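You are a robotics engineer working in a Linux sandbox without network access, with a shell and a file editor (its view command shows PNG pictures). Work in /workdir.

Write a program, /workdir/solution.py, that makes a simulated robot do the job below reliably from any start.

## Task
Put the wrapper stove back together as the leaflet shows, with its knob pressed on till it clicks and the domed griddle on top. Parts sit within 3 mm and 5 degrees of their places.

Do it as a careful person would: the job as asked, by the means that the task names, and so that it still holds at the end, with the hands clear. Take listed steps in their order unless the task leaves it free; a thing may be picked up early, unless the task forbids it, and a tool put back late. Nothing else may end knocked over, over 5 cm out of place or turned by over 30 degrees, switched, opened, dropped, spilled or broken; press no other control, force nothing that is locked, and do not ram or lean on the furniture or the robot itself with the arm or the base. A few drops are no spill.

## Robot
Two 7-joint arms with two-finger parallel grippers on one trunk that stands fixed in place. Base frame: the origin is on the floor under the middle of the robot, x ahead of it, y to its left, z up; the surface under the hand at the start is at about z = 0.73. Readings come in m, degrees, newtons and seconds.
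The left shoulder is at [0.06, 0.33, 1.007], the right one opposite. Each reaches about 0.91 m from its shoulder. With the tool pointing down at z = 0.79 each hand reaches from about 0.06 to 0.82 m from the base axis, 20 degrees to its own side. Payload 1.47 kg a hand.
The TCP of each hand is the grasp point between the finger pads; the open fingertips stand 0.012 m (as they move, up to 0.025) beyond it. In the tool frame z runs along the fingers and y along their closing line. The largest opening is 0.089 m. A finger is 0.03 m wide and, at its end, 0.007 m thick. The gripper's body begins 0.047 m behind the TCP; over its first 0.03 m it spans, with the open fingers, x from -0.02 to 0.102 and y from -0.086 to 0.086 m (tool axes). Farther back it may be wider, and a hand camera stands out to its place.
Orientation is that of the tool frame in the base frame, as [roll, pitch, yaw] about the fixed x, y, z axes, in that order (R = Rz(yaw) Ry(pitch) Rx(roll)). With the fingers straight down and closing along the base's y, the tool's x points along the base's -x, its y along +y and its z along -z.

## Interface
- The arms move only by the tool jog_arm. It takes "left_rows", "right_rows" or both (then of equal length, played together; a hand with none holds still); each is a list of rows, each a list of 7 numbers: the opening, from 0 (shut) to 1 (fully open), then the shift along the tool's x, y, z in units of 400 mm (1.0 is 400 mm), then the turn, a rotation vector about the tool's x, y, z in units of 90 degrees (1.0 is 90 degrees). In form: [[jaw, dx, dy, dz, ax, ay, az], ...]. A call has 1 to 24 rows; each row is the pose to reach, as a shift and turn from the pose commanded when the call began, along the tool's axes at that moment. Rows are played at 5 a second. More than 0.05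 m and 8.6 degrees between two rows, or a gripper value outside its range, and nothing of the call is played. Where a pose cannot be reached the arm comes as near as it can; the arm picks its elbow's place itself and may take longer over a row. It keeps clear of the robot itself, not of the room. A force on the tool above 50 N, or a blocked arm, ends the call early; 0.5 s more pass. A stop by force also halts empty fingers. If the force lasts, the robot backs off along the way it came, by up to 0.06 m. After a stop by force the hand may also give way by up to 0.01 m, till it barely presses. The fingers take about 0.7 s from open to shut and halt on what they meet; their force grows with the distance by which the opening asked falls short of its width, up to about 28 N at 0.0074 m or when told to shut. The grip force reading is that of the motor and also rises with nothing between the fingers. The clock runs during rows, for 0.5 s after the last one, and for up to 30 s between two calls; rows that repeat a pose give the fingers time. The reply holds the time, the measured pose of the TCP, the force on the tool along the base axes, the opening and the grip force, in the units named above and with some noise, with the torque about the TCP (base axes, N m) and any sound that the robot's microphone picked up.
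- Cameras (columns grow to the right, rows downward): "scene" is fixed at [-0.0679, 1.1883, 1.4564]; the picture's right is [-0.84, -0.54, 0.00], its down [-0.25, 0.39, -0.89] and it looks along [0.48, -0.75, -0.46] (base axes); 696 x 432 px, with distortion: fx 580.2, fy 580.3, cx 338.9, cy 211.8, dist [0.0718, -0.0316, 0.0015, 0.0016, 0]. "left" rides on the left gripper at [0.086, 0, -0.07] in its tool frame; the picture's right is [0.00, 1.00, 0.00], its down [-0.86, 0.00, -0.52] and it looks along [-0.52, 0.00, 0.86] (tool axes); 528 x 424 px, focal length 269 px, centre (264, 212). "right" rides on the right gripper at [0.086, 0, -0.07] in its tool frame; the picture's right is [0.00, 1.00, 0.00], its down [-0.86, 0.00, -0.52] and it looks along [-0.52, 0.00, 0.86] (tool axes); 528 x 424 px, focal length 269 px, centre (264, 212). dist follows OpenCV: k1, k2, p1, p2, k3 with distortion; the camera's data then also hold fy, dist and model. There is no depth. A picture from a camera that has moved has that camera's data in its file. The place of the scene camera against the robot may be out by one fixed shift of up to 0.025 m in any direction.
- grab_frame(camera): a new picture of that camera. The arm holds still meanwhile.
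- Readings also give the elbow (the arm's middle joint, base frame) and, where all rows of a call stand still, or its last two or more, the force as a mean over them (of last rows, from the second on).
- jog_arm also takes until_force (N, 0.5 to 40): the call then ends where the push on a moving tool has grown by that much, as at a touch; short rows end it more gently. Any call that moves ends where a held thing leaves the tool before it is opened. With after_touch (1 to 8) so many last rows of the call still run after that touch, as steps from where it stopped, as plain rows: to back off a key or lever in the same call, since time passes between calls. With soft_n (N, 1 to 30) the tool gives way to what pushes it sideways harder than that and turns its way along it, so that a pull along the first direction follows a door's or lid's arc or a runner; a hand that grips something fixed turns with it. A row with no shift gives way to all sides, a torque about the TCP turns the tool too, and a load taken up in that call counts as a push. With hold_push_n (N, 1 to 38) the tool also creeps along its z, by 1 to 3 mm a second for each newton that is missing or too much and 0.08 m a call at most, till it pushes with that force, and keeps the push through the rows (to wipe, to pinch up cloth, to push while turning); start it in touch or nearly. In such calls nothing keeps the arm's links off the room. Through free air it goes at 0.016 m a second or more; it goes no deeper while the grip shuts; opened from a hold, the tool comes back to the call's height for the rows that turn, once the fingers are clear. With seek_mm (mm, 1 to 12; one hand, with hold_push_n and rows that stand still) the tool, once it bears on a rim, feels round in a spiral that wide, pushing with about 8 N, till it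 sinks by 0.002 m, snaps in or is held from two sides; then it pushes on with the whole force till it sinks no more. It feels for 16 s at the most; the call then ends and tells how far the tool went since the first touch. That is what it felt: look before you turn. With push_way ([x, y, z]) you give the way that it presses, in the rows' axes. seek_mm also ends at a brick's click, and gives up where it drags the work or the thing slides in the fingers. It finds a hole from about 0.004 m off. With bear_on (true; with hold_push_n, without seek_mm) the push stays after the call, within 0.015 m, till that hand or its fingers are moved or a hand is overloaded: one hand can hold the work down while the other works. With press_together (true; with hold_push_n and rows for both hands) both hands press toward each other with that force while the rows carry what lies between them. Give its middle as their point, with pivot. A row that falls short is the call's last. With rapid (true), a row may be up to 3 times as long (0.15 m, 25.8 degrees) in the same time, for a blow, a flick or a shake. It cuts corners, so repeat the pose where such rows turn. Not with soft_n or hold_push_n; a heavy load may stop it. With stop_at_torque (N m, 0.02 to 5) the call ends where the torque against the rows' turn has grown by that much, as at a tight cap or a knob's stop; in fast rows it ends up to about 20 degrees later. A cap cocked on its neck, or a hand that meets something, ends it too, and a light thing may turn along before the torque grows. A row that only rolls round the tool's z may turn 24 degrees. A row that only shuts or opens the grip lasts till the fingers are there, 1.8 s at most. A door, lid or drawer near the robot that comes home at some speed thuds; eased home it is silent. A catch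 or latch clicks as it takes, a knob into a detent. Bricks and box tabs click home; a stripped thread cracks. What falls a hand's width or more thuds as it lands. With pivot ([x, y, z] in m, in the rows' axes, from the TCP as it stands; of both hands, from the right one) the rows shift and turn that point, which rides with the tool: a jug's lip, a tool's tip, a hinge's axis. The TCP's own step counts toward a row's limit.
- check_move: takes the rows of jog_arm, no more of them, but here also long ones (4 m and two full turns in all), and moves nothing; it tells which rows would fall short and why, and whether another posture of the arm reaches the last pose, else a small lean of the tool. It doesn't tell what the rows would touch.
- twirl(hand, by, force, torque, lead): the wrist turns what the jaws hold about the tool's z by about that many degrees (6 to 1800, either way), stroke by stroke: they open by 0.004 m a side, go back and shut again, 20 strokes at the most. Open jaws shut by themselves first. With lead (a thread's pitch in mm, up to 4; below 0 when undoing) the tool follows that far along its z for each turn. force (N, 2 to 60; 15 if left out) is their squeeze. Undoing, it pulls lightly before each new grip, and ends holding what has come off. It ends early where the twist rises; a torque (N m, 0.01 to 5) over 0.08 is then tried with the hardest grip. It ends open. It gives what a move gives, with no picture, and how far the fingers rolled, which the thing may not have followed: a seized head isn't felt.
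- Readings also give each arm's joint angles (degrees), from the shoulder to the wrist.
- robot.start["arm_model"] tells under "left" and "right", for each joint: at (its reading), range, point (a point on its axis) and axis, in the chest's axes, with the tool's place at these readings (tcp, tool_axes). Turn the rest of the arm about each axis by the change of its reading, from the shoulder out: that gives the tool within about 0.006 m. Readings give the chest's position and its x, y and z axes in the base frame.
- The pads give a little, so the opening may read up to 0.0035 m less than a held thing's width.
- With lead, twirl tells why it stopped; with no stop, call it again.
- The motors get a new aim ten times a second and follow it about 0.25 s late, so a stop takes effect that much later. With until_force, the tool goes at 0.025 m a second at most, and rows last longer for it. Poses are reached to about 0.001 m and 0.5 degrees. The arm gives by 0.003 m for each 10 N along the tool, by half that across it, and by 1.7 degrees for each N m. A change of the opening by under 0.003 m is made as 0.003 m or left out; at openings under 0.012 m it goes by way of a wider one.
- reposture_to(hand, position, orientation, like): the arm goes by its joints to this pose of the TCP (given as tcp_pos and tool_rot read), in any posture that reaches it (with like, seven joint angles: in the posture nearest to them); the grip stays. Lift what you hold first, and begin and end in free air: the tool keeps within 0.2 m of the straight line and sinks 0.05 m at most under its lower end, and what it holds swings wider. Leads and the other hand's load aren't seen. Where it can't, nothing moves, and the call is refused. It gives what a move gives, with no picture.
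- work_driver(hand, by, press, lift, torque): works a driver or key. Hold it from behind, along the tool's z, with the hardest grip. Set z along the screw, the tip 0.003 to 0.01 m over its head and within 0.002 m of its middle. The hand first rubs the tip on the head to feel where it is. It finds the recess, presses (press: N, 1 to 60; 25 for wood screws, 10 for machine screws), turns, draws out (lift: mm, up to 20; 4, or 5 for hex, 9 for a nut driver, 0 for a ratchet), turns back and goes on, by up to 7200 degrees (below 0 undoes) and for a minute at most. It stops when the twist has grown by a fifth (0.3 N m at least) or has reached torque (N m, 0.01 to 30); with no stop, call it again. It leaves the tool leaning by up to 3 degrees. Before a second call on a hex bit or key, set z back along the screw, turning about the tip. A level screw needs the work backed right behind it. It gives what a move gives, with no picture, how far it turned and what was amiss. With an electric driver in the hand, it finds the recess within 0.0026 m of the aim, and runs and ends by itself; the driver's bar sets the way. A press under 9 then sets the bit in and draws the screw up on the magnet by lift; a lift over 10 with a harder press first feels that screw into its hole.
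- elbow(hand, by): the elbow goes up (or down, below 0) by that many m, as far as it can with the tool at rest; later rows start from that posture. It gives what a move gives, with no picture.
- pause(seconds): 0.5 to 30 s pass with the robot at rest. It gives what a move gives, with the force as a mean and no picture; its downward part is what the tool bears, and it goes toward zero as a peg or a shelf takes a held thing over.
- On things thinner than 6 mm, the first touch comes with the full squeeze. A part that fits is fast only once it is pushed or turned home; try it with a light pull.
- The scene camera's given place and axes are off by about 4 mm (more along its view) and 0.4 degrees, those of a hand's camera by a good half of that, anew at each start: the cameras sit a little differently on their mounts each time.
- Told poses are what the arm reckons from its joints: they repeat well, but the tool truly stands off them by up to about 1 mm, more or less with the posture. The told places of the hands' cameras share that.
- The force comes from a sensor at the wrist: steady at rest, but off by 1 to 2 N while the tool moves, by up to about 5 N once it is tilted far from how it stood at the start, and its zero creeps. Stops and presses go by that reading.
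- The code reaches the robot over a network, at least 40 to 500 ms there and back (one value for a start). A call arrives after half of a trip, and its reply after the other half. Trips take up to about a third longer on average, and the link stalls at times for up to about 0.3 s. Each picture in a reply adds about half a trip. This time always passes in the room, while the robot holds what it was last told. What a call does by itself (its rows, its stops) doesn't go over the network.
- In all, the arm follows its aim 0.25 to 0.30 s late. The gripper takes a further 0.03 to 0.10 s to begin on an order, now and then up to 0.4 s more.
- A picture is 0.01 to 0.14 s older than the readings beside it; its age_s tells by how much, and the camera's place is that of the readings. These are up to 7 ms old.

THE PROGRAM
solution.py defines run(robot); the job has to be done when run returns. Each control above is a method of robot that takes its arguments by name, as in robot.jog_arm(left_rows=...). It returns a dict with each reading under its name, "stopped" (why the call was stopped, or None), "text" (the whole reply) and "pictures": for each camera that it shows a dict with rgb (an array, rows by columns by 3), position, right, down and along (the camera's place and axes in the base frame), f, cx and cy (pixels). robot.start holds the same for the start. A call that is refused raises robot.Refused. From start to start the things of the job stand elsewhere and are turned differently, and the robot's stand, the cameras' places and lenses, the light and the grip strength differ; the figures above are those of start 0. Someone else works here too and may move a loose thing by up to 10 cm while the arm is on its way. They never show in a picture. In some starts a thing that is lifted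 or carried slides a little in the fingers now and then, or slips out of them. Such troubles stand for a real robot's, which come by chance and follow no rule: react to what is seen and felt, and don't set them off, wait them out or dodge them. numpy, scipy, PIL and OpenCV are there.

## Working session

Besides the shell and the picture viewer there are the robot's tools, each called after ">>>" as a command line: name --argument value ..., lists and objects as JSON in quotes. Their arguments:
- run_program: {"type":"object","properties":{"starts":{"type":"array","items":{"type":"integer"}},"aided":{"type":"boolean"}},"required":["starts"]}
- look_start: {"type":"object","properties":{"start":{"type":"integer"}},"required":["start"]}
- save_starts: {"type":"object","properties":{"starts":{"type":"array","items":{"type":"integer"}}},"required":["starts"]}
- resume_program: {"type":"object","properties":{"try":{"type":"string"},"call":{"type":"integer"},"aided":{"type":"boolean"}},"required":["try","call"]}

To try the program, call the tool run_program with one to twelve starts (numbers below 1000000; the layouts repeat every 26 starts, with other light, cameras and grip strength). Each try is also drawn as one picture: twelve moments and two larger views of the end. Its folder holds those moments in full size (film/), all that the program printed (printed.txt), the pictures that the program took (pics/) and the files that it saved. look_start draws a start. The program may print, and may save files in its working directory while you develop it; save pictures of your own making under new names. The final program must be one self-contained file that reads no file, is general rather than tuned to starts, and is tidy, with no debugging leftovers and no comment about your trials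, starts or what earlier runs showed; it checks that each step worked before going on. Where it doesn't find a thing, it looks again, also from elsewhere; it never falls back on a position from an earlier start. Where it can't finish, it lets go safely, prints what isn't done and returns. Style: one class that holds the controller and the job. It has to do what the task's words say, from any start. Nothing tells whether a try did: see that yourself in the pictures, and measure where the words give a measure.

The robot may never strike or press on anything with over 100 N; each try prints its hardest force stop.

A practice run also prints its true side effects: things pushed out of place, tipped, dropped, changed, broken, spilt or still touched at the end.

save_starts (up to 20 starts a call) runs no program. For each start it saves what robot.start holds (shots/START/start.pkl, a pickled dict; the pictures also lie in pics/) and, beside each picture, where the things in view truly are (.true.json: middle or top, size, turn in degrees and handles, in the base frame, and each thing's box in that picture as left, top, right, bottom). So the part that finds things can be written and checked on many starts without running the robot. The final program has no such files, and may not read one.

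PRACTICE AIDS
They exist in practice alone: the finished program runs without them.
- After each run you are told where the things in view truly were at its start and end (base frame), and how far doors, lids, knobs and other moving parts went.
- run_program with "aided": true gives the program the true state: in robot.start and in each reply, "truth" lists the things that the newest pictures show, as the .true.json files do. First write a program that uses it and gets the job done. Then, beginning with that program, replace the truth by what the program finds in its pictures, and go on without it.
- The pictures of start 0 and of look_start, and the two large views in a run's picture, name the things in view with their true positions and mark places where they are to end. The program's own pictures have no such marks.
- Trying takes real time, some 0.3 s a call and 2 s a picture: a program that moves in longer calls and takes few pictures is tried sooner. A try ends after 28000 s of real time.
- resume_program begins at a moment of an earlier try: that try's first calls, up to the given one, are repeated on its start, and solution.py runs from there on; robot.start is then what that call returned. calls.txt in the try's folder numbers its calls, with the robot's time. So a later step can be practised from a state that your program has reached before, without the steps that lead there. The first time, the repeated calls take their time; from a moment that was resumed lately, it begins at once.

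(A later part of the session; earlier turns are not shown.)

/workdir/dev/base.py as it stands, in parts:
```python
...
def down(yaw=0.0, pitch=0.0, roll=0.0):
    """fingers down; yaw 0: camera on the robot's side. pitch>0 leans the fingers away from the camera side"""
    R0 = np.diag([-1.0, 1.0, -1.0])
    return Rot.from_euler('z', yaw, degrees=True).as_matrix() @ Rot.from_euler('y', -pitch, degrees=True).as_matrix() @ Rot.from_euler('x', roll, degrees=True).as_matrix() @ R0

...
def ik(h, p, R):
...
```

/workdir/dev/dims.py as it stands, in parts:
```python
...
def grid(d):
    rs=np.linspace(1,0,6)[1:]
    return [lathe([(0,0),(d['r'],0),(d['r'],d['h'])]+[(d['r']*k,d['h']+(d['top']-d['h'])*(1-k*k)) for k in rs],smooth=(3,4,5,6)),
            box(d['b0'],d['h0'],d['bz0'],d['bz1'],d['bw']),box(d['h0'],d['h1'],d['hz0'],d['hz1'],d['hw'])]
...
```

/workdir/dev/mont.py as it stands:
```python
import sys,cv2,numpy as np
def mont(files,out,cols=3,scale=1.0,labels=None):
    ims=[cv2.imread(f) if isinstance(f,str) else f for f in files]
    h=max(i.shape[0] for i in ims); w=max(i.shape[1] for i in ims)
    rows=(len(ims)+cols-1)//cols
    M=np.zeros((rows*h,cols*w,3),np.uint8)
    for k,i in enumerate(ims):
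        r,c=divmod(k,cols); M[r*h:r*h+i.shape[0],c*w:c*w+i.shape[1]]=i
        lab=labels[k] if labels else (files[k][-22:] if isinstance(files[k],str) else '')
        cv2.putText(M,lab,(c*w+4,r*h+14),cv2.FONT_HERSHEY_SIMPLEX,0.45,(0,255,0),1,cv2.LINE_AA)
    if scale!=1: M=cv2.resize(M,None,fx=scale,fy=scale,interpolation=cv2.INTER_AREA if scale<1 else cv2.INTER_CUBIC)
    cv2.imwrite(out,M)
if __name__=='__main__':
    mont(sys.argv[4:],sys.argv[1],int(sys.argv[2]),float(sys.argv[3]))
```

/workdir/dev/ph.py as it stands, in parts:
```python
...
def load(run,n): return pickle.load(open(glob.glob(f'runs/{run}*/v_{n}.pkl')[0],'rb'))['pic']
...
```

View /workdir/pics/m.png

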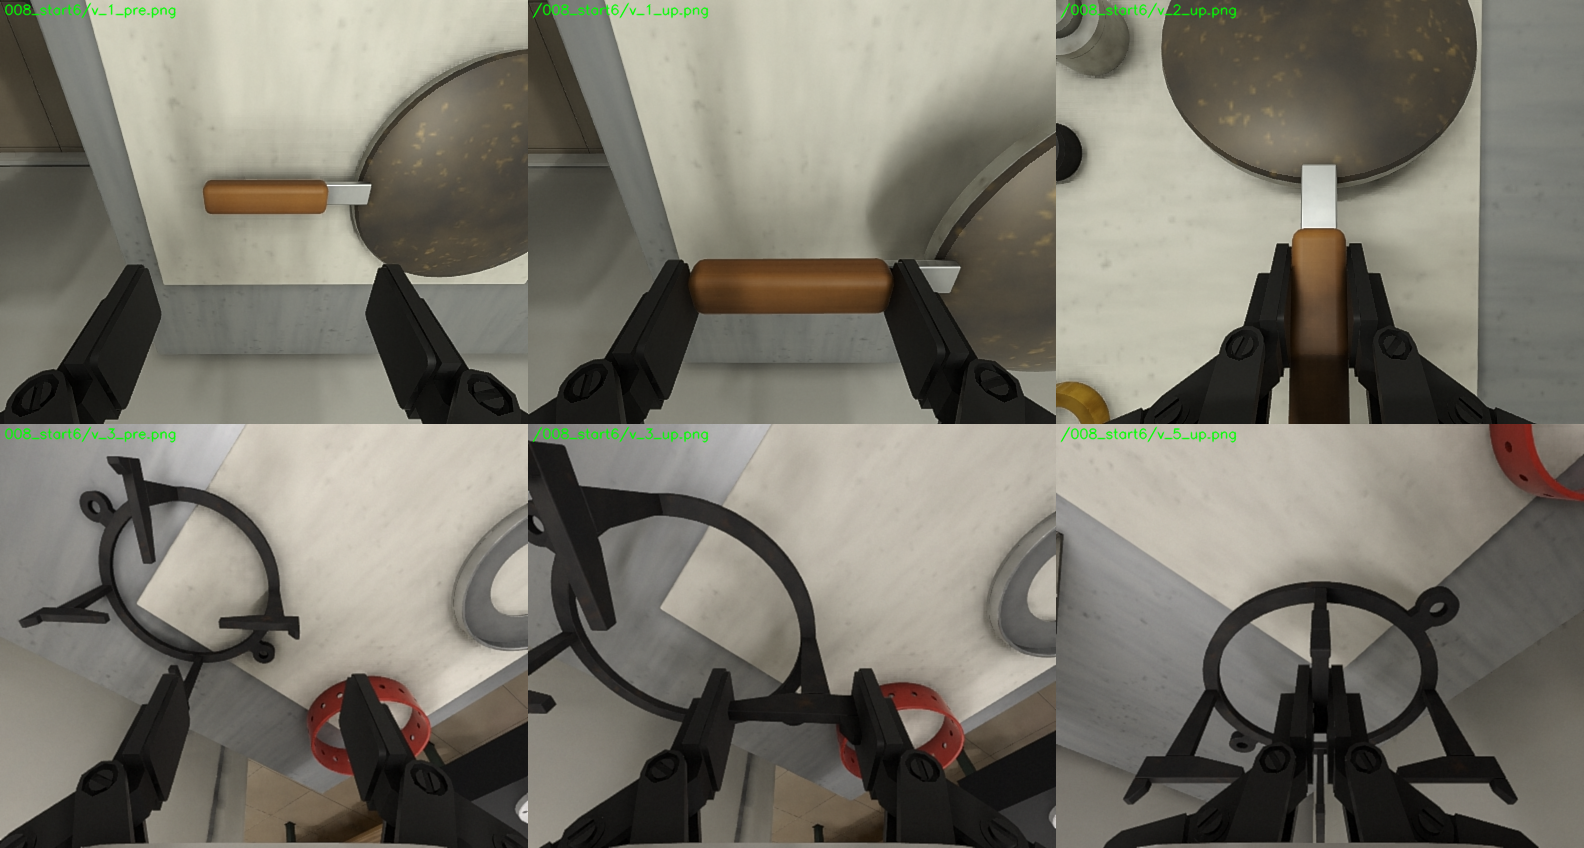

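```bash
cd /workdir; python3 dev/mont.py pics/m.png 5 0.6 $(for s in 0 1 2 3 4 5 7 8 9 10 11 13 14 16 19 20 21 22 23 25; do echo shots/$s/pics/000_right.png; done); python3 dev/mont.py pics/m2.png 3 1.0 runs/007_start6/v_{head_pre,knob_pre,knob_over,ring_pre,dish_over,uard_over}.png; python3 - <<'EOF'
import json
for s in range(26):
    th={}
    for c in ('scene','left','right'):
        for t in json.load(open(f'shots/{s}/pics/000_{c}.true.json'))['things']: th[t['name']]=t
    l=th.get('stove leaflet'); b=th.get('white prep board')
    if l and b: print(s,[round(l['centre'][0]-b['centre'][0]-.033,3),round(l['centre'][1]-b['centre'][1],3),l['centre'][2]],l['size'],l['yaw'],l['tilt'],l['foot_top_z'])
print(sorted(th))
EOF
head -c 600 runs/008_start6/calls.txt; ls runs/008_start6/pics | head -5; ls runs/008_start6/pics | wc -l
```

```text
['brass flame ring', 'burner cap', 'burner head', 'domed wrapper griddle', 'drip dish', 'gas knob', 'pan support', 'red wind guard', 'stove body', 'white prep board']
1 2.0 s reposture_to
2 4.5 s reposture_to
3 5.9 s jog_arm
4 6.0 s grab_frame
5 7.1 s jog_arm
6 11.3 s jog_arm
7 13.2 s jog_arm
8 17.6 s jog_arm
9 17.7 s grab_frame
10 19.4 s jog_arm
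11 21.0 s jog_arm
12 22.6 s jog_arm
13 22.7 s grab_frame
14 33.3 s pause
15 33.6 s grab_frame
16 37.7 s jog_arm
17 39.5 s jog_arm
18 41.8 s jog_arm
19 41.9 s grab_frame
20 44.6 s reposture_to
21 46.0 s jog_arm
22 46.1 s grab_frame
23 47.2 s jog_arm
24 51.7 s jog_arm
25 53.4 s jog_arm
26 57.3 s jog_arm
27 57.4 s grab_frame
28 60.7 s jog_arm
29 62.3 s jog_arm
30 64.1 s jog_arm
31 64.1 s grab_frame
32 74.8 s pause
33 000_left.json
000_left.png
000_right.json
000_right.png
000_scene.json
56
```

View /workdir/pics/m.png

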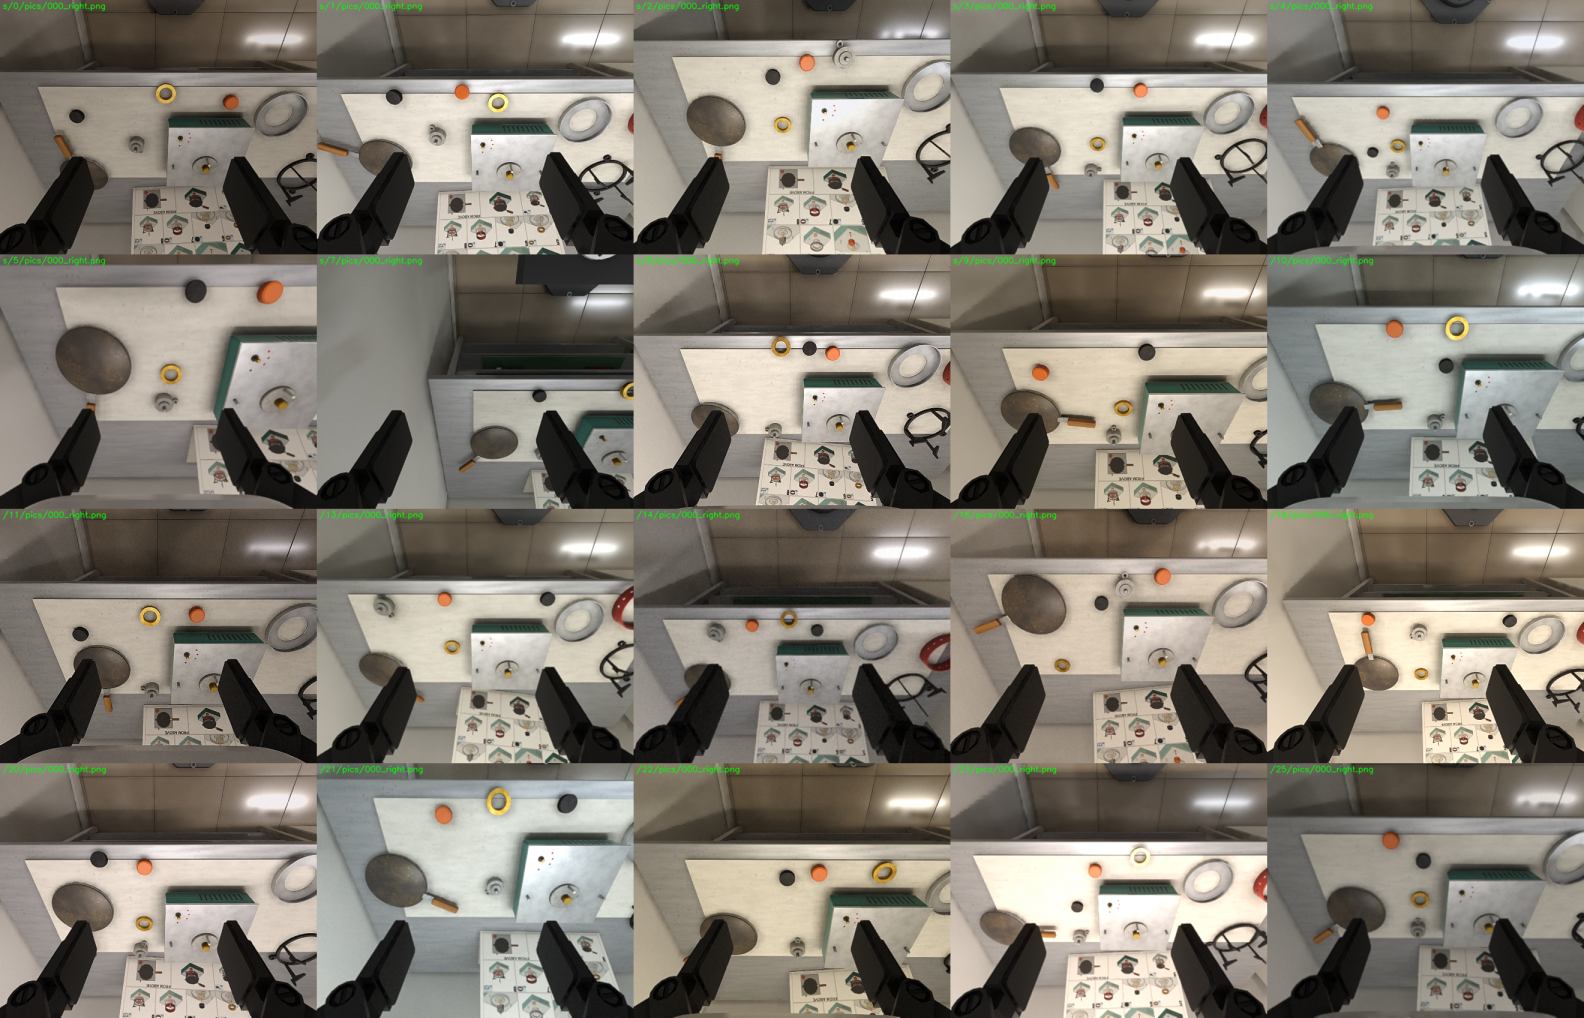

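View /workdir/pics/m2.png

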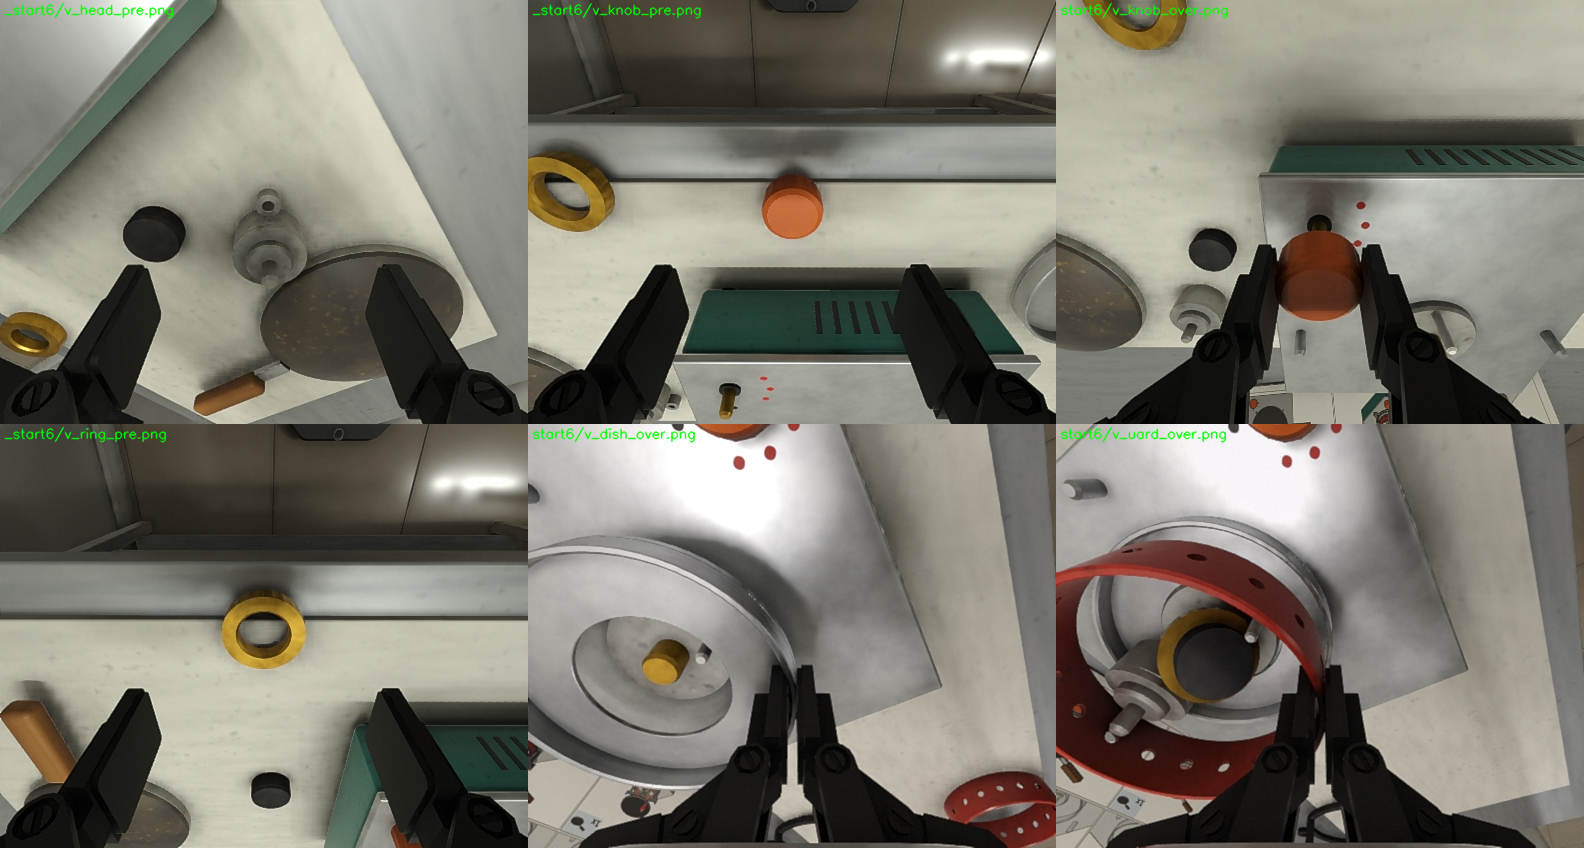

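```bash
cd /workdir; python3 - <<'EOF'
import pickle
s=pickle.load(open('shots/0/start.pkl','rb'))
print([k for k in s])
for h in('left','right'):
    m=s['arm_model'][h]; print(type(m), m.keys() if isinstance(m,dict) else '')
    for j in (m['joints'] if isinstance(m,dict) else m): print(j)
p=s['pictures']['right']; print({k:v for k,v in p.items() if k!='rgb'}, p['rgb'].dtype)
import numpy as np
for k in range(0,40,3):
    s=pickle.load(open(f'shots/{k}/start.pkl','rb')); print(k,s['left_tcp_pos'],s['right_tcp_pos'],s['chest position'],s['left_joint angles'],s['right_joint angles'])
EOF
nproc; python3 -c "import cv2,scipy,numpy;print(cv2.__version__,scipy.__version__,numpy.__version__)"
```

```text
['stopped', 'text', 't', 'left_tcp_pos', 'left_tool_rot', 'left_contact_force', 'left_moment', 'left_grip_width', 'left_grip_force', 'left_joint angles', 'left_elbow', 'right_tcp_pos', 'right_tool_rot', 'right_contact_force', 'right_moment', 'right_grip_width', 'right_grip_force', 'right_joint angles', 'right_elbow', 'chest position', 'chest axes', 'pictures', 'arm_model']
<class 'dict'> dict_keys(['at', 'range', 'point', 'axis', 'slides', 'tcp', 'tool_axes'])
2
4.12.0 1.16.1 2.3.5Traceback (most recent call last):
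  File "<stdin>", line 6, in <module>
KeyError: 'joints'
```

```bash
cd /workdir; python3 - <<'EOF'
import pickle
s=pickle.load(open('shots/0/start.pkl','rb'))
for h in('left','right'):
    m=s['arm_model'][h]; print(m['range'], m['point'][:2])
p=s['pictures']['right']; print({k:v for k,v in p.items() if k!='rgb'}, p['rgb'].dtype)
for k in range(0,40,3):
    s=pickle.load(open(f'shots/{k}/start.pkl','rb')); print(k,s['left_tcp_pos'],s['right_tcp_pos'],s['chest position'],s['left_joint angles'],s['right_joint angles'])
EOF
```

```text
[[-175.0, 175.0], [-116.0, 118.0], [-175.0, 175.0], [-3.0, 181.0], [-175.0, 175.0], [-95.0, 178.0], [-175.0, 175.0]] [[0.06, 0.33, 0.0], [0.06, 0.33, 0.0]]
[[-175.0, 175.0], [-116.0, 118.0], [-175.0, 175.0], [-3.0, 181.0], [-175.0, 175.0], [-95.0, 178.0], [-175.0, 175.0]] [[0.06, -0.33, 0.0], [0.06, -0.33, 0.0]]
{'position': array([ 0.2942, -0.1   ,  1.1571]), 'right': array([-6.0e-04,  1.0e+00, -1.8e-03]), 'down': array([0.857 , 0.0015, 0.5153]), 'along': array([ 0.5153, -0.0013, -0.857 ]), 'f': 269.0, 'cx': 264.0, 'cy': 212.0, 'age_s': 0.02} uint8
0 [0.4242, 0.1852, 1.0139] [0.3791, -0.0996, 1.087] [0.0001, 0.0, 1.007] [73.3, -24.2, -44.2, 125.6, -17.4, 73.0, -143.0] [47.8, -16.4, -10.1, 113.9, -2.9, 82.6, -141.6]
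3 [0.4, 0.2325, 1.0476] [0.3754, -0.1115, 1.1061] [-0.0001, -0.0001, 1.007] [83.6, -43.2, -48.2, 125.3, -30.7, 87.3, -134.0] [53.1, -18.6, -14.9, 112.2, -4.7, 85.8, -140.7]
6 [0.4394, 0.146, 1.0481] [0.4292, -0.1731, 1.0721] [-0.0, -0.0, 1.007] [40.4, -11.6, -13.1, 115.6, -2.7, 75.7, -151.8] [83.9, -25.6, -48.7, 114.6, -19.1, 83.3, -139.6]
9 [0.3839, 0.0776, 1.0993] [0.4335, -0.3117, 1.0321] [-0.0001, 0.0, 1.0068] [46.7, -13.0, -7.5, 108.8, -1.8, 84.1, -140.6] [-64.7, -38.1, 51.6, 124.8, 29.2, 82.2, 155.9]
12 [0.3758, 0.1127, 1.0728] [0.4029, -0.2282, 1.1002] [-0.0001, 0.0002, 1.0072] [52.0, -19.2, -14.4, 118.2, -5.0, 80.5, -140.8] [78.1, -35.9, -42.8, 116.3, -23.6, 91.5, -139.3]
15 [0.4306, 0.1681, 1.0155] [0.4392, -0.1461, 1.056] [0.0002, -0.0, 1.0069] [39.3, -14.5, -14.1, 123.6, -3.8, 70.6, -153.4] [86.8, -20.1, -51.9, 113.9, -16.0, 79.2, -140.2]
18 [0.4394, 0.1453, 1.0572] [0.4061, -0.2225, 1.0578] [0.0, 0.0001, 1.0071] [41.0, -11.5, -13.6, 114.0, -2.8, 77.2, -151.7] [77.7, -36.1, -44.9, 123.1, -24.8, 84.7, -138.7]
21 [0.4587, 0.0606, 0.9857] [0.4519, -0.3866, 1.0787] [0.0002, 0.0, 1.0069] [27.4, 1.5, 6.7, 112.1, -0.2, 66.4, -145.8] [-61.6, -23.7, 43.0, 114.6, 16.0, 83.4, 157.0]
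24 [0.444, 0.1294, 1.0588] [0.3902, -0.2498, 1.0567] [0.0001, 0.0001, 1.007] [48.3, -9.5, -19.0, 111.5, -3.1, 77.5, -149.8] [74.2, -42.0, -42.8, 126.5, -27.0, 87.1, -138.9]
27 [0.4413, 0.1405, 1.0438] [0.4475, -0.2913, 1.0289] [0.0, 0.0, 1.0071] [42.8, -10.6, -15.0, 115.2, -2.8, 75.2, -151.1] [59.6, -26.0, -44.8, 123.7, -18.6, 76.1, -157.6]
30 [0.4356, 0.1557, 1.0492] [0.3935, -0.2429, 1.0604] [0.0, 0.0, 1.0071] [40.1, -13.0, -13.6, 116.7, -3.1, 76.0, -152.4] [75.0, -40.2, -43.0, 125.1, -26.2, 87.1, -138.9]
33 [0.4504, 0.1064, 1.0256] [0.4387, -0.2194, 1.0813] [-0.0001, -0.0, 1.007] [27.3, -5.5, 2.3, 113.4, 0.2, 72.1, -150.4] [96.2, -40.1, -56.0, 112.7, -32.3, 92.1, -133.8]
36 [0.4473, 0.1167, 1.0582] [0.3693, -0.2796, 1.0993] [0.0001, 0.0001, 1.0069] [29.0, -7.4, -0.2, 110.1, 0.1, 77.1, -151.3] [73.5, -47.3, -38.9, 122.1, -27.9, 97.2, -139.1]
39 [0.385, 0.0713, 1.0791] [0.431, -0.297, 1.0522] [0.0001, 0.0001, 1.0072] [40.0, -12.3, -1.3, 111.6, -0.3, 80.7, -141.2] [62.4, -31.9, -44.4, 122.6, -21.9, 81.9, -154.3]
```

```bash
cd /workdir; mkdir -p dev/src; cat > dev/src/a_geo.py <<'EOF'
"""Puts the wrapper stove back together with two arms and their hand cameras.

Every thing is described by a small solid model. The program finds the things by matching the
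models' edges to the pictures, plans a grip that both ends of the move allow, measures the held part
against the stove in one picture, lowers it by touch and checks by sight that it sits.
Poses are 4 x 4 matrices; the models are written in mm, everything else is in m and degrees.
"""
import cv2
import numpy as np
from numpy.linalg import inv, norm
from scipy.optimize import least_squares
from scipy.spatial.transform import Rotation

MM = 1e-3
HANDS = ('right', 'left')
TABLE_TOP = 0.730
BOARD_TOP = 0.738
FULL_OPENING = 0.089
SHOULDER = {'left': np.array([0.06, 0.33, 1.007]), 'right': np.array([0.06, -0.33, 1.007])}


# ---------------------------------------------------------------------------------- poses

def unit(v):
    return v / np.maximum(norm(v, axis=-1, keepdims=True), 1e-12)


def dot(a, b):
    return (a * b).sum(-1)


def twist(v):
    """Pose(s) from a shift and a rotation vector (radians)."""
    v = np.asarray(v, float)
    T = np.tile(np.eye(4), v.shape[:-1] + (1, 1))
    T[..., :3, :3] = Rotation.from_rotvec(v[..., 3:]).as_matrix()
    T[..., :3, 3] = v[..., :3]
    return T


def untwist(T):
    return np.r_[T[:3, 3], Rotation.from_matrix(T[:3, :3]).as_rotvec()]


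def pose(x=0.0, y=0.0, z=0.0, yaw=0.0):
    return twist([x, y, z, 0, 0, np.radians(yaw)])


def tool_down(yaw, pitch=0.0):
    """Fingers down. At yaw 0 the camera is on the robot's side; pitch leans the tips away from it."""
    return pose(yaw=yaw) @ twist([0, 0, 0, 0, np.radians(180 - pitch), 0])


def placed(T, points):
    """The points as seen from outside the frame(s) T."""
    return points @ np.swapaxes(T[..., :3, :3], -1, -2) + T[..., None, :3, 3]


def heading(T):
    return np.degrees(np.arctan2(-T[..., 0, 1], T[..., 1, 1]))


def tilt(T):
    return np.degrees(np.arccos(np.clip(T[..., 2, 2], -1, 1)))


def spread(shift, lift, lean, turn):
    """Standard deviations of a pose: mm across and along its z, degrees of lean and of turn."""
    return np.r_[np.array([shift, shift, lift]) * MM, np.radians([lean, lean, turn])]


# ---------------------------------------------------------------------------------- solids

def lathe(outline, x=0, y=0, smooth=()):
    """A counter-clockwise (r, z) outline swept round a vertical axis; smooth corners show no edge."""
    return dict(round=True, outline=np.array(outline, float) * MM, frame=pose(x * MM, y * MM), smooth=smooth)


def prism(outline, width, yaw=0, y=0):
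    """A convex counter-clockwise (x, z) outline drawn out along y and turned about z."""
    return dict(round=False, outline=np.array(outline, float) * MM, frame=pose(yaw=yaw) @ pose(y=y * MM),
                half=width * MM / 2)


def block(x0, x1, z0, z1, width, y=0):
    return prism([(x0, z0), (x1, z0), (x1, z1), (x0, z1)], width, 0, y)


def peg(r, z0, z1, bevel, x=0, y=0):
    return lathe([(0, z0), (r, z0), (r, z1 - bevel), (r - bevel, z1), (0, z1)], x, y)


def tube(inner, outer, z0, z1, x=0, y=0):
    return lathe([(inner, z0), (outer, z0), (outer, z1), (inner, z1)], x, y)


def sides(solid):
    """Start, end and outward normal of each side of a solid's outline."""
    a = solid['outline']
    b = np.roll(a, -1, axis=0)
    along = unit(b - a)
    return a, b, np.c_[along[:, 1], -along[:, 0]]


def between(a, b, count):
    return a + np.multiply.outer((np.arange(count) + 0.5) / count, np.subtract(b, a))


def circle(r, z, count):
    angle = between(0, 2 * np.pi, count)
    return np.c_[r * np.cos(angle), r * np.sin(angle), np.full(count, z)]


def skin(model, gap):
    """Points on the surface of a model, at most `gap` apart."""
    def steps(a, b):
        return np.linspace(a, b, int(norm(np.subtract(b, a)) / gap) + 2)

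    points = []
    for solid in model:
        a, b, _ = sides(solid)
        rim = np.vstack([steps(p, q)[:-1] for p, q in zip(a, b)])
        if solid['round']:
            local = [circle(r, z, int(2 * np.pi * r / gap) + 1) for r, z in rim]
        else:
            ends = np.vstack([steps(p, a.mean(0)) for p in rim])
            ends = ends[np.unique(np.round(ends / gap), axis=0, return_index=True)[1]]
            local = [np.insert(rim, 1, y, axis=1) for y in steps(-solid['half'], solid['half'])]
            local += [np.insert(ends, 1, y, axis=1) for y in (-solid['half'], solid['half'])]
        points.append(placed(solid['frame'], np.vstack(local)))
    return np.vstack(points)


def edges(model, eye):
    """Points on the edges and outlines of a model as seen from `eye`, and their tangents."""
    points, tangents, proud = [], [], 0.04 * MM
    for solid in model:
        a, b, normal = sides(solid)
        corners = a + unit(normal + np.roll(normal, 1, axis=0)) * proud
        lines, runs = [], []
        if solid['round']:
            for k, (r, z) in enumerate(corners):
                if a[k, 0] > 0 and k not in solid['smooth']:
                    ring = circle(r, z, int(np.clip(r / MM * 1.6, 14, 110)))
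                    runs.append((ring, unit(np.cross([0, 0, 1], ring))))
            ex, ey = eye[:2] - solid['frame'][:2, 3]
            for (r, z0), (_, z1), n in zip(a, b, normal):
                if n[0] > 0.97 and z1 - z0 > 3.5 * MM:
                    for sign in (-1, 1):
                        angle = np.arctan2(ey, ex) + sign * np.arccos(min(r / np.hypot(ex, ey), 1))
                        x, y = (r + proud) * np.cos(angle), (r + proud) * np.sin(angle)
                        lines.append(((x, y, z0), (x, y, z1)))
        else:
            half = solid['half'] + proud
            for (x0, z0), (x1, z1) in zip(corners, np.roll(corners, -1, axis=0)):
                lines += [((x0, -half, z0), (x1, -half, z1)), ((x0, half, z0), (x1, half, z1)),
                          ((x0, -half, z0), (x0, half, z0))]
        for p, q in np.array(lines).reshape(-1, 2, 3):
            count = int(np.clip(norm(q - p) / (4 * MM), 1, 40))
            runs.append((between(p, q, count), np.tile(unit(q - p), (count, 1))))
        for run_points, run_tangents in runs:
            points.append(placed(solid['frame'], run_points))
            tangents.append(run_tangents @ solid['frame'][:3, :3].T)
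    return np.vstack(points), np.vstack(tangents)


def hidden(model, points, eye):
    """Which points the model hides from `eye`."""
    hit = np.zeros(len(points), bool)
    with np.errstate(all='ignore'):
        for solid in model:
            a, b, normal = sides(solid)
            start = placed(inv(solid['frame']), points)
            ray = placed(inv(solid['frame']), eye[None]) - start
            if not solid['round']:
                faces = np.r_[np.insert(normal, 1, 0, axis=1), [[0, -1, 0], [0, 1, 0]]]
                rate = ray @ faces.T
                t = (np.r_[dot(normal, a), solid['half'], solid['half']] - start @ faces.T) / rate
                hit |= np.where(rate < 0, t, 0).max(1).clip(0) < np.where(rate >= 0, t, 1).min(1).clip(None, 1)
                continue
            for (r0, z0), (r1, z1) in zip(a, b):
                if z0 == z1:
                    t = (z0 - start[:, 2]) / ray[:, 2]
                    r = norm(start[:, :2] + t[:, None] * ray[:, :2], axis=1)
                    hit |= (t > 0) & (t < 1) & (r >= min(r0, r1)) & (r <= max(r0, r1))
                elif r0 + r1 > 0:
                    slope = (r1 - r0) / (z1 - z0)
                    r, dr = r0 + slope * (start[:, 2] - z0), slope * ray[:, 2]
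                    qa = dot(ray[:, :2], ray[:, :2]) - dr ** 2
                    qb = dot(start[:, :2], ray[:, :2]) - r * dr
                    root = np.sqrt(qb ** 2 - qa * (dot(start[:, :2], start[:, :2]) - r ** 2))
                    for t in ((-qb - root) / qa, (-qb + root) / qa):
                        z = start[:, 2] + t * ray[:, 2]
                        hit |= (t > 0) & (t < 1) & (z >= min(z0, z1)) & (z <= max(z0, z1))
    return hit


# ---------------------------------------------------------------------------------- the robot

def fingertip(opening):
    """How far the fingertips stand beyond the TCP; they swing forward as they shut."""
    return np.sqrt(0.055 ** 2 - (opening / 2 - 0.009) ** 2) - 0.030


def hand_shape(opening):
    """Fingertips, fingers, knuckles, body, camera and wrist as blocks in the tool frame."""
    half, tip = opening / MM / 2, fingertip(opening) / MM
    fingers = [block(-reach, reach, tip - back, tip - front, thick, side * (half + thick / 2))
               for reach, front, back, thick in ((15, 0, 14, 7), (15, 14, 38, 13), (17, 38, 70, 24))
               for side in (-1, 1)]
    return fingers + [block(-20, 20, -110, -45, 110 + 1.4 * half), block(20, 105, -120, -50, 100),
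                      block(-50, 50, -290, -85, 110)]


def arm_joints(hand, tools):
    """Joint angles of the elbow-up posture for tool pose(s), and the reach that is left to spare."""
    upper, upper_bend = np.hypot(0.0525, 0.293), np.arctan2(0.0525, 0.293)
    fore, fore_bend = np.hypot(0.0775, 0.3425), np.arctan2(0.0775, 0.3425)
    x, z = tools[..., :3, 0], tools[..., :3, 2]
    forearm = flange = tools[..., :3, 3] - 0.2468 * z - SHOULDER[hand]
    for _ in range(5):
        offset = unit(forearm - dot(forearm, z)[..., None] * z)
        wrist = flange - 0.076 * offset
        far = norm(wrist, axis=-1)
        span = far.clip(0.1, upper + fore - 1e-6)
        bearing, dip = np.arctan2(wrist[..., 1], wrist[..., 0]), np.arccos(wrist[..., 2] / far)
        shoulder = dip - upper_bend - np.arccos((upper ** 2 + span ** 2 - fore ** 2) / (2 * upper * span))
        slope = dip + fore_bend + np.arccos((fore ** 2 + span ** 2 - upper ** 2) / (2 * fore * span))
        forearm = np.stack([np.sin(slope) * np.cos(bearing), np.sin(slope) * np.sin(bearing), np.cos(slope)], -1)
    elbow_axis = np.stack([-np.sin(bearing), np.cos(bearing), 0 * bearing], -1)
    wrist_axis = unit(np.cross(forearm, z))
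    roll = np.arctan2(dot(np.cross(elbow_axis, wrist_axis), forearm), dot(elbow_axis, wrist_axis))
    spin = np.arctan2(dot(np.cross(offset, x), z), dot(offset, x))
    side = 1 if hand == 'right' else -1
    angles = [side * bearing, shoulder, 0 * far, slope - shoulder, side * roll, np.arccos(dot(forearm, z)), side * spin]
    return np.degrees(np.stack(angles, -1)), upper + fore - far


def strain(hand, tools):
    """How awkward tool pose(s) are for an arm; infinite where it can't safely take them."""
    angles, spare = arm_joints(hand, tools)
    spin = np.abs(angles[..., 6])
    allowed = (spare > 0.012) & (spin < 168) & (angles[..., 3] < 165) & (angles[..., 5] > 20)
    return np.where(allowed, 0.02 / spare.clip(0.012) + (spin - 145).clip(0) / 40, np.inf)
EOF
cat > dev/t_geo.py <<'EOF'
import sys; sys.path.insert(0,'dev')
exec(open('dev/src/a_geo.py').read())
import base
for h,p,y,pi in(('right',(.6,-.1,.9),-40,10),('left',(.65,-.1,.93),70,-20),('right',(.5,-.5,.77),100,0)):
    T=pose(*p)@tool_down(y,pi); print(np.abs(T[:3,:3]-base.down(y,pi)).max(), arm_joints(h,T), base.ik(h,np.array(p),base.down(y,pi)), heading(T))
print([ (fingertip(w), 0.012 + np.sqrt(0.055**2 - (0.035465 - (0.089 - w) / 2)**2) - 0.042039) for w in(0,.05,.089)])
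print(len(skin(hand_shape(.05),.015)))
EOF
python3 dev/t_geo.py
```

```text
2.220446049250313e-16 (array([  26.04525394,   22.906632  ,    0.        ,   99.37537157,
        -11.28949557,   54.15610866, -107.62059635]), np.float64(0.13810150669254317)) (array([  26.04443852,   22.90669318,    0.        ,   99.37507523,
        -11.28940945,   54.15620432, -107.61522677]), np.float64(0.13810047753269972)) -40.0
3.3306690738754696e-16 (array([ 29.63909247,  66.3869549 ,   0.        ,  23.11041033,
        19.73056307,  87.19008155, -80.76141353]), np.float64(-0.004254458765088898)) (array([ 29.63918094,  66.3869248 ,   0.        ,  23.11041033,
        19.73055771,  87.19008001, -80.76219786]), np.float64(-0.00425453697330147)) 70.0
1.2246467991473532e-16 (array([-2.11247191e+01,  1.95932630e+01,  0.00000000e+00,  1.28231165e+02,
        1.12748722e-14,  3.21755724e+01,  5.88752809e+01]), np.float64(0.25300474318988897)) (array([-21.12471915,  19.59326298,   0.        , 128.23116467,
         0.        ,  32.17557236,  58.87528085]), np.float64(0.25300474318988897)) 100.0
[(np.float64(0.024258639865002145), np.float64(0.02421382273762352)), (np.float64(0.022621288467691472), np.float64(0.022592917835093186)), (np.float64(0.01200892762258994), np.float64(0.011999479694203972))]
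1280
```

```bash
cd /workdir; cat > dev/src/b_things.py <<'EOF'


# ---------------------------------------------------------------------------------- the things

STOVE, BOARD, FURNITURE = 'stove body', 'board', 'furniture'
KNOB, DISH, HEAD, RING, CAP = 'knob', 'drip dish', 'burner head', 'brass ring', 'burner cap'
GUARD, SUPPORT, GRIDDLE = 'wind guard', 'pan support', 'griddle'
ORDER = (KNOB, DISH, HEAD, RING, CAP, GUARD, SUPPORT, GRIDDLE)

# Each model stands on z = 0. The stove's x runs from its front to its back, the head's eye lies
# toward its -x, the support's eyes and the griddle's handle along their x. The furniture is the
# room to keep out of, as seen from the stove: the leaflet's stand, the wall and the fridge.
MODELS = {
    STOVE: [block(-107.6, 107.6, 60.5, 66, 219.2), block(-105.6, 105.6, 8, 60.5, 215.2),
            peg(36, 66, 72.4, 1.6, 20), peg(10, 72.4, 88.6, 1.8, 20), peg(3, 72.4, 100, 1, -11),
            peg(4, 66, 83.5, 1.6, 20, 92), peg(4, 66, 83.5, 1.6, 20, -92),
            tube(0, 7, 66, 66.3, -78, -78), peg(4, 66.3, 81.7, 1, -78, -78)],
    BOARD: [block(-170, 170, 0, 8, 900)],
    FURNITURE: [prism([(150, 0), (400, 0), (400, 270), (280, 270)], 440, y=40),
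                block(-300, 400, 0, 700, 10, -680), block(-300, 400, 0, 700, 10, 750)],
    KNOB: [peg(19, 0, 20, 2.5)],
    DISH: [lathe([(37.3, 0), (68, 0), (68, 16), (66, 16), (66, 3), (37.3, 3)])],
    HEAD: [tube(0, 24, 0, 24), peg(15, 24, 30.5, 1.7), peg(5, 30.5, 46, 1.5), tube(3.8, 7.6, 0, 11, -31.2)],
    RING: [tube(16, 26, 0, 11)],
    CAP: [tube(0, 19, 0, 16)],
    GUARD: [tube(61.5, 64, 0, 36)],
    SUPPORT: [tube(70, 79, 0, 5.8), tube(4.7, 11, 0, 5.5, 92), tube(4.7, 11, 0, 5.5, -92)] + [
        prism(outline, 6, yaw) for yaw in (45, 135, 225, 315) for outline in (
            [(71, 5.8), (79, 5.8), (84, 54), (71, 54)],
            [(71, 54), (94.5, 54), (94.5, 66), (41, 66), (41, 61)],
            [(87, 66), (94.5, 66), (94.5, 77), (92, 77), (87, 70)])],
    GRIDDLE: [lathe([(0, 0), (85, 0), (85, 9.5), (68, 16.2), (51, 21.3), (34, 25), (17, 27.3), (0, 28)],
                    smooth=(3, 4, 5, 6)),
              block(79, 108, 13, 16, 15.5), block(108, 190, 14, 24, 21.5)],
}
EOF
cat > dev/src/c_motion.py <<'EOF'


class StoveAssembler:
    """Controls the robot and does the job."""

    def __init__(self, robot):
        self.robot = robot
        self.state = robot.start
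        self.opening = {hand: FULL_OPENING for hand in HANDS}
        self.mount = {hand: inv(self.tool(hand)) @ self.told_camera(robot.start['pictures'][hand]) for hand in HANDS}
        self.mount_error = {hand: np.eye(4) for hand in HANDS}
        self.skins = {name: skin(model, 0.012 if name == FURNITURE else 0.005) for name, model in MODELS.items()}
        self.where = {}
        self.views = []

    # ------------------------------------------------------------------------------ moving

    def tool(self, hand):
        T = pose(*self.state[hand + '_tcp_pos'])
        T[:3, :3] = Rotation.from_euler('xyz', self.state[hand + '_tool_rot'], degrees=True).as_matrix()
        return T

    def jog(self, hand, moves, **options):
        """Plays moves given from the present pose; tells whether all of them ran."""
        scale = np.repeat([0.4, np.pi / 2], 3)
        rows = [[self.opening[hand] / FULL_OPENING, *(untwist(move) / scale).tolist()] for move in moves]
        self.state = self.robot.jog_arm(**{hand + '_rows': rows}, **options)
        return not self.state['stopped']

    def set_opening(self, hand, opening):
        self.opening[hand] = float(np.clip(opening, 0, FULL_OPENING))
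        self.jog(hand, [np.eye(4)] * 4)

    def glide(self, hand, waypoints, step=0.035, **options):
        """Goes through the tool poses in straight lines; tells whether nothing stopped it."""
        path = [self.tool(hand)]
        for waypoint in waypoints:
            move = untwist(inv(path[-1]) @ waypoint)
            count = int(max(norm(move[:3]) / step, np.degrees(norm(move[3:])) / 7.5)) + 1
            path += list(path[-1] @ twist(np.outer(np.arange(1, count + 1) / count, move)))
        path = np.array(path[1:] + path[-1:])
        return all(self.jog(hand, inv(self.tool(hand)) @ path[k:k + 22], **options) for k in range(0, len(path), 22))

    def move(self, hand, waypoints, step=0.035):
        if not self.glide(hand, waypoints, step):
            raise RuntimeError(f'the {hand} arm was stopped: {self.state["stopped"]}')

    def reposture(self, hand, goal):
        """Goes to a pose in free air by the joints, into the elbow-up posture."""
        angles = Rotation.from_matrix(goal[:3, :3]).as_euler('xyz', degrees=True)
        self.state = self.robot.reposture_to(hand=hand, position=goal[:3, 3].tolist(), orientation=angles.tolist(),
                                             like=arm_joints(hand, goal)[0].tolist())

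    def obstacles(self, without=None):
        return np.vstack([np.zeros((1, 3))] + [placed(T, self.skins[name]) for name, T in self.where.items()
                                               if name not in (without, BOARD)])

    @staticmethod
    def cells(points):
        """The cells of a relief map under the points."""
        index = np.clip((points[..., :2] + 1.5) / 0.005, 0, 599).astype(int)
        return index[..., 0], index[..., 1]

    def relief(self, without=None):
        """A map of the heights that a moving hand and its load have to stay above."""
        points = self.obstacles(without)
        heights = np.full((600, 600), BOARD_TOP + 0.045, np.float32)
        np.maximum.at(heights, self.cells(points), points[:, 2])
        return cv2.dilate(heights, cv2.getStructuringElement(cv2.MORPH_ELLIPSE, (7, 7))) + 0.012

    def sunk(self, relief, poses, body):
        """How far a body (points) at each of the poses has to rise to clear the relief."""
        points = placed(poses, body)
        return (relief[self.cells(points)] - points[..., 2]).max(-1)

    def route(self, hand, start, end, relief, body, anchor):
        """Waypoints that rise, cross above the relief and come down, or None if the arm can't.

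        `anchor`, a point in the tool frame, goes straight unless something stands in the way.
        """
        side = 1 if hand == 'left' else -1
        wrist_turn = side * np.diff(arm_joints(hand, np.array([start, end]))[0][:, 6])[0]
        turn = heading(end) - heading(start)
        turn += 360 * np.round((wrist_turn - turn) / 360)
        lean = untwist(inv(start) @ pose(yaw=-turn) @ end) * [0, 0, 0, 1, 1, 1]
        first, last = placed(start, anchor[None])[0], placed(end, anchor[None])[0]
        count = int(max(norm(last - first) / 0.03, abs(turn) / 7, np.degrees(norm(lean)) / 7)) + 2
        share = np.linspace(0, 1, count)
        straight = twist(np.outer(share, [0, 0, 0, 0, 0, np.radians(turn)])) @ start @ twist(np.outer(share, lean))
        straight[:, :3, 3] = first + np.outer(share, last - first) - straight[:, :3, :3] @ anchor
        best = (np.inf, None)
        for bow in ((0, 0), (-0.05, 0), (0, -0.05 * side), (-0.1, 0), (-0.07, -0.07 * side), (-0.1, -0.14 * side)):
            path = straight.copy()
            path[:, :2, 3] += np.outer(np.sin(np.pi * share).clip(0) ** 0.5, bow)
            for _ in range(3):
                level = (path[:, 2, 3] + self.sunk(relief, path, body)).max()
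                path[:, 2, 3] = np.maximum(path[:, 2, 3], level)
                short = (0.016 - arm_joints(hand, path)[1]).clip(0, 0.03)
                path[:, :2, 3] += unit(SHOULDER[hand][:2] - path[:, :2, 3]) * short[:, None]
            cost = path[:, 2, 3].mean() + 0.3 * norm(bow)
            angles, spare = arm_joints(hand, path)
            if (cost < best[0] and spare.min() > 0.01 and np.abs(np.diff(angles[:, 6])).max() < 40
                    and self.sunk(relief, path, body).max() < 0.004):
                best = (cost, [*path, end])
        return best[1]

    def travel(self, hand, goal):
        """Takes the empty hand to a pose by a way above everything."""
        body = skin(hand_shape(self.opening[hand]), 0.02)
        path = self.route(hand, self.tool(hand), goal, self.relief(), body, np.zeros(3))
        if path is None:
            raise RuntimeError(f'the {hand} hand finds no free way')
        self.move(hand, path, 0.045)
        if abs(self.state[hand + '_joint angles'][2]) > 25:
            self.reposture(hand, goal)

    def rest_pose(self, hand):
        side = 1 if hand == 'left' else -1
        return pose(0.31, 0.42 * side, 1.03) @ tool_down(70 * side)

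    def park(self, hand):
        if norm(self.tool(hand)[:3, 3] - self.rest_pose(hand)[:3, 3]) > 0.02:
            self.travel(hand, self.rest_pose(hand))

    def viewpoint(self, hand, target, distance, yaw):
        """A tool pose, turned as near to `yaw` as suits the arm, that shows the target above the fingers."""
        yaws, pitches = (grid.ravel() for grid in np.meshgrid(np.arange(-180, 180, 15), np.arange(-20, 31, 10)))
        aim = placed(self.mount[hand], distance * unit(np.array([[0, -0.22, 1]])))[0]
        tools = np.array([tool_down(yaw + turn, pitch) for turn, pitch in zip(yaws, pitches)])
        tools[:, :3, 3] = target - tools[:, :3, :3] @ aim
        rise = self.sunk(self.relief(), tools, skin(hand_shape(FULL_OPENING), 0.02)).clip(0) + 0.01
        tools[:, 2, 3] += rise
        cost = strain(hand, tools) + np.abs(yaws) / 60 + (pitches / 30) ** 2 + rise / 0.05
        return cost.min(), tools[cost.argmin()]

    @staticmethod
    def told_camera(picture):
        T = pose(*picture['position'])
        T[:3, :3] = Rotation.from_matrix(np.c_[picture['right'], picture['down'], picture['along']]).as_matrix()
        return T
EOF
cat > dev/x6.py <<'EOF'
import pickle
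def run(robot):
    s = StoveAssembler(robot); out = []
    T0 = {t['name']: t for t in robot.start['truth']}
    def shot(h, tag):
        r = robot.grab_frame(camera=h); T0.update({t['name']: t for t in r['truth']})
        out.append(dict(tag=tag, hand=h, pic=r['pictures'][h], truth={t['name']: t for t in r['truth']}, tool=s.tool(h), mount=s.mount[h], q=s.state[h + '_joint angles']))
        print(tag, h, s.state['t'], s.state[h + '_tcp_pos'], s.state[h + '_tool_rot'], s.state[h + '_joint angles'])
    def look(h, target, d, yaw, tag):
        c, T = s.viewpoint(h, np.array(target), d, yaw)
        if not np.isfinite(c): print('no view', tag); return
        s.travel(h, T); shot(h, tag)
    s.reposture('left', s.rest_pose('left'))
    s.reposture('right', pose(0.50, -0.10, 1.12) @ tool_down(0)); shot('right', 'A')
    c = T0['stove body']['centre']; S = pose(c[0] - 0.01, c[1], BOARD_TOP); s.where[STOVE] = s.where[FURNITURE] = S
    s.skins['x'] = skin([block(-300, 250, 0, 85, 1200)], 0.02); s.where['x'] = S
    rng = np.random.default_rng(int(c[0] * 1000))
    for h, k, names in (('right', -1, ['gas knob', 'burner head', 'brass flame ring', 'burner cap', 'domed wrapper griddle']), ('left', 1, ['drip dish', 'red wind guard', 'pan support'])):
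        look(h, S[:3, 3] + [0, 0, 0.066], 0.28, 30 * k, 'S1')
        look(h, S[:3, 3] + [-0.05, 0.33 * k, 0], 0.42, 70 * k, 'W1')
        look(h, S[:3, 3] + [-0.04, 0.22 * k, 0], 0.42, -90 * k, 'W2')
        look(h, S[:3, 3] + [0, 0, 0.066], 0.28, -75 * k, 'S2')
        for n in names:
            if n in T0: look(h, np.array(T0[n]['centre']) + [*rng.normal(0, 0.015, 2), 0], 0.28 if n in names[-1:] else 0.2, rng.uniform(-180, 180), n)
        s.park(h)
    pickle.dump(out, open('views.pkl', 'wb'))
EOF
cat dev/src/a_geo.py dev/src/b_things.py dev/src/c_motion.py dev/x6.py > solution.py; python3 -c "import solution"
```

```text
(no output)
```

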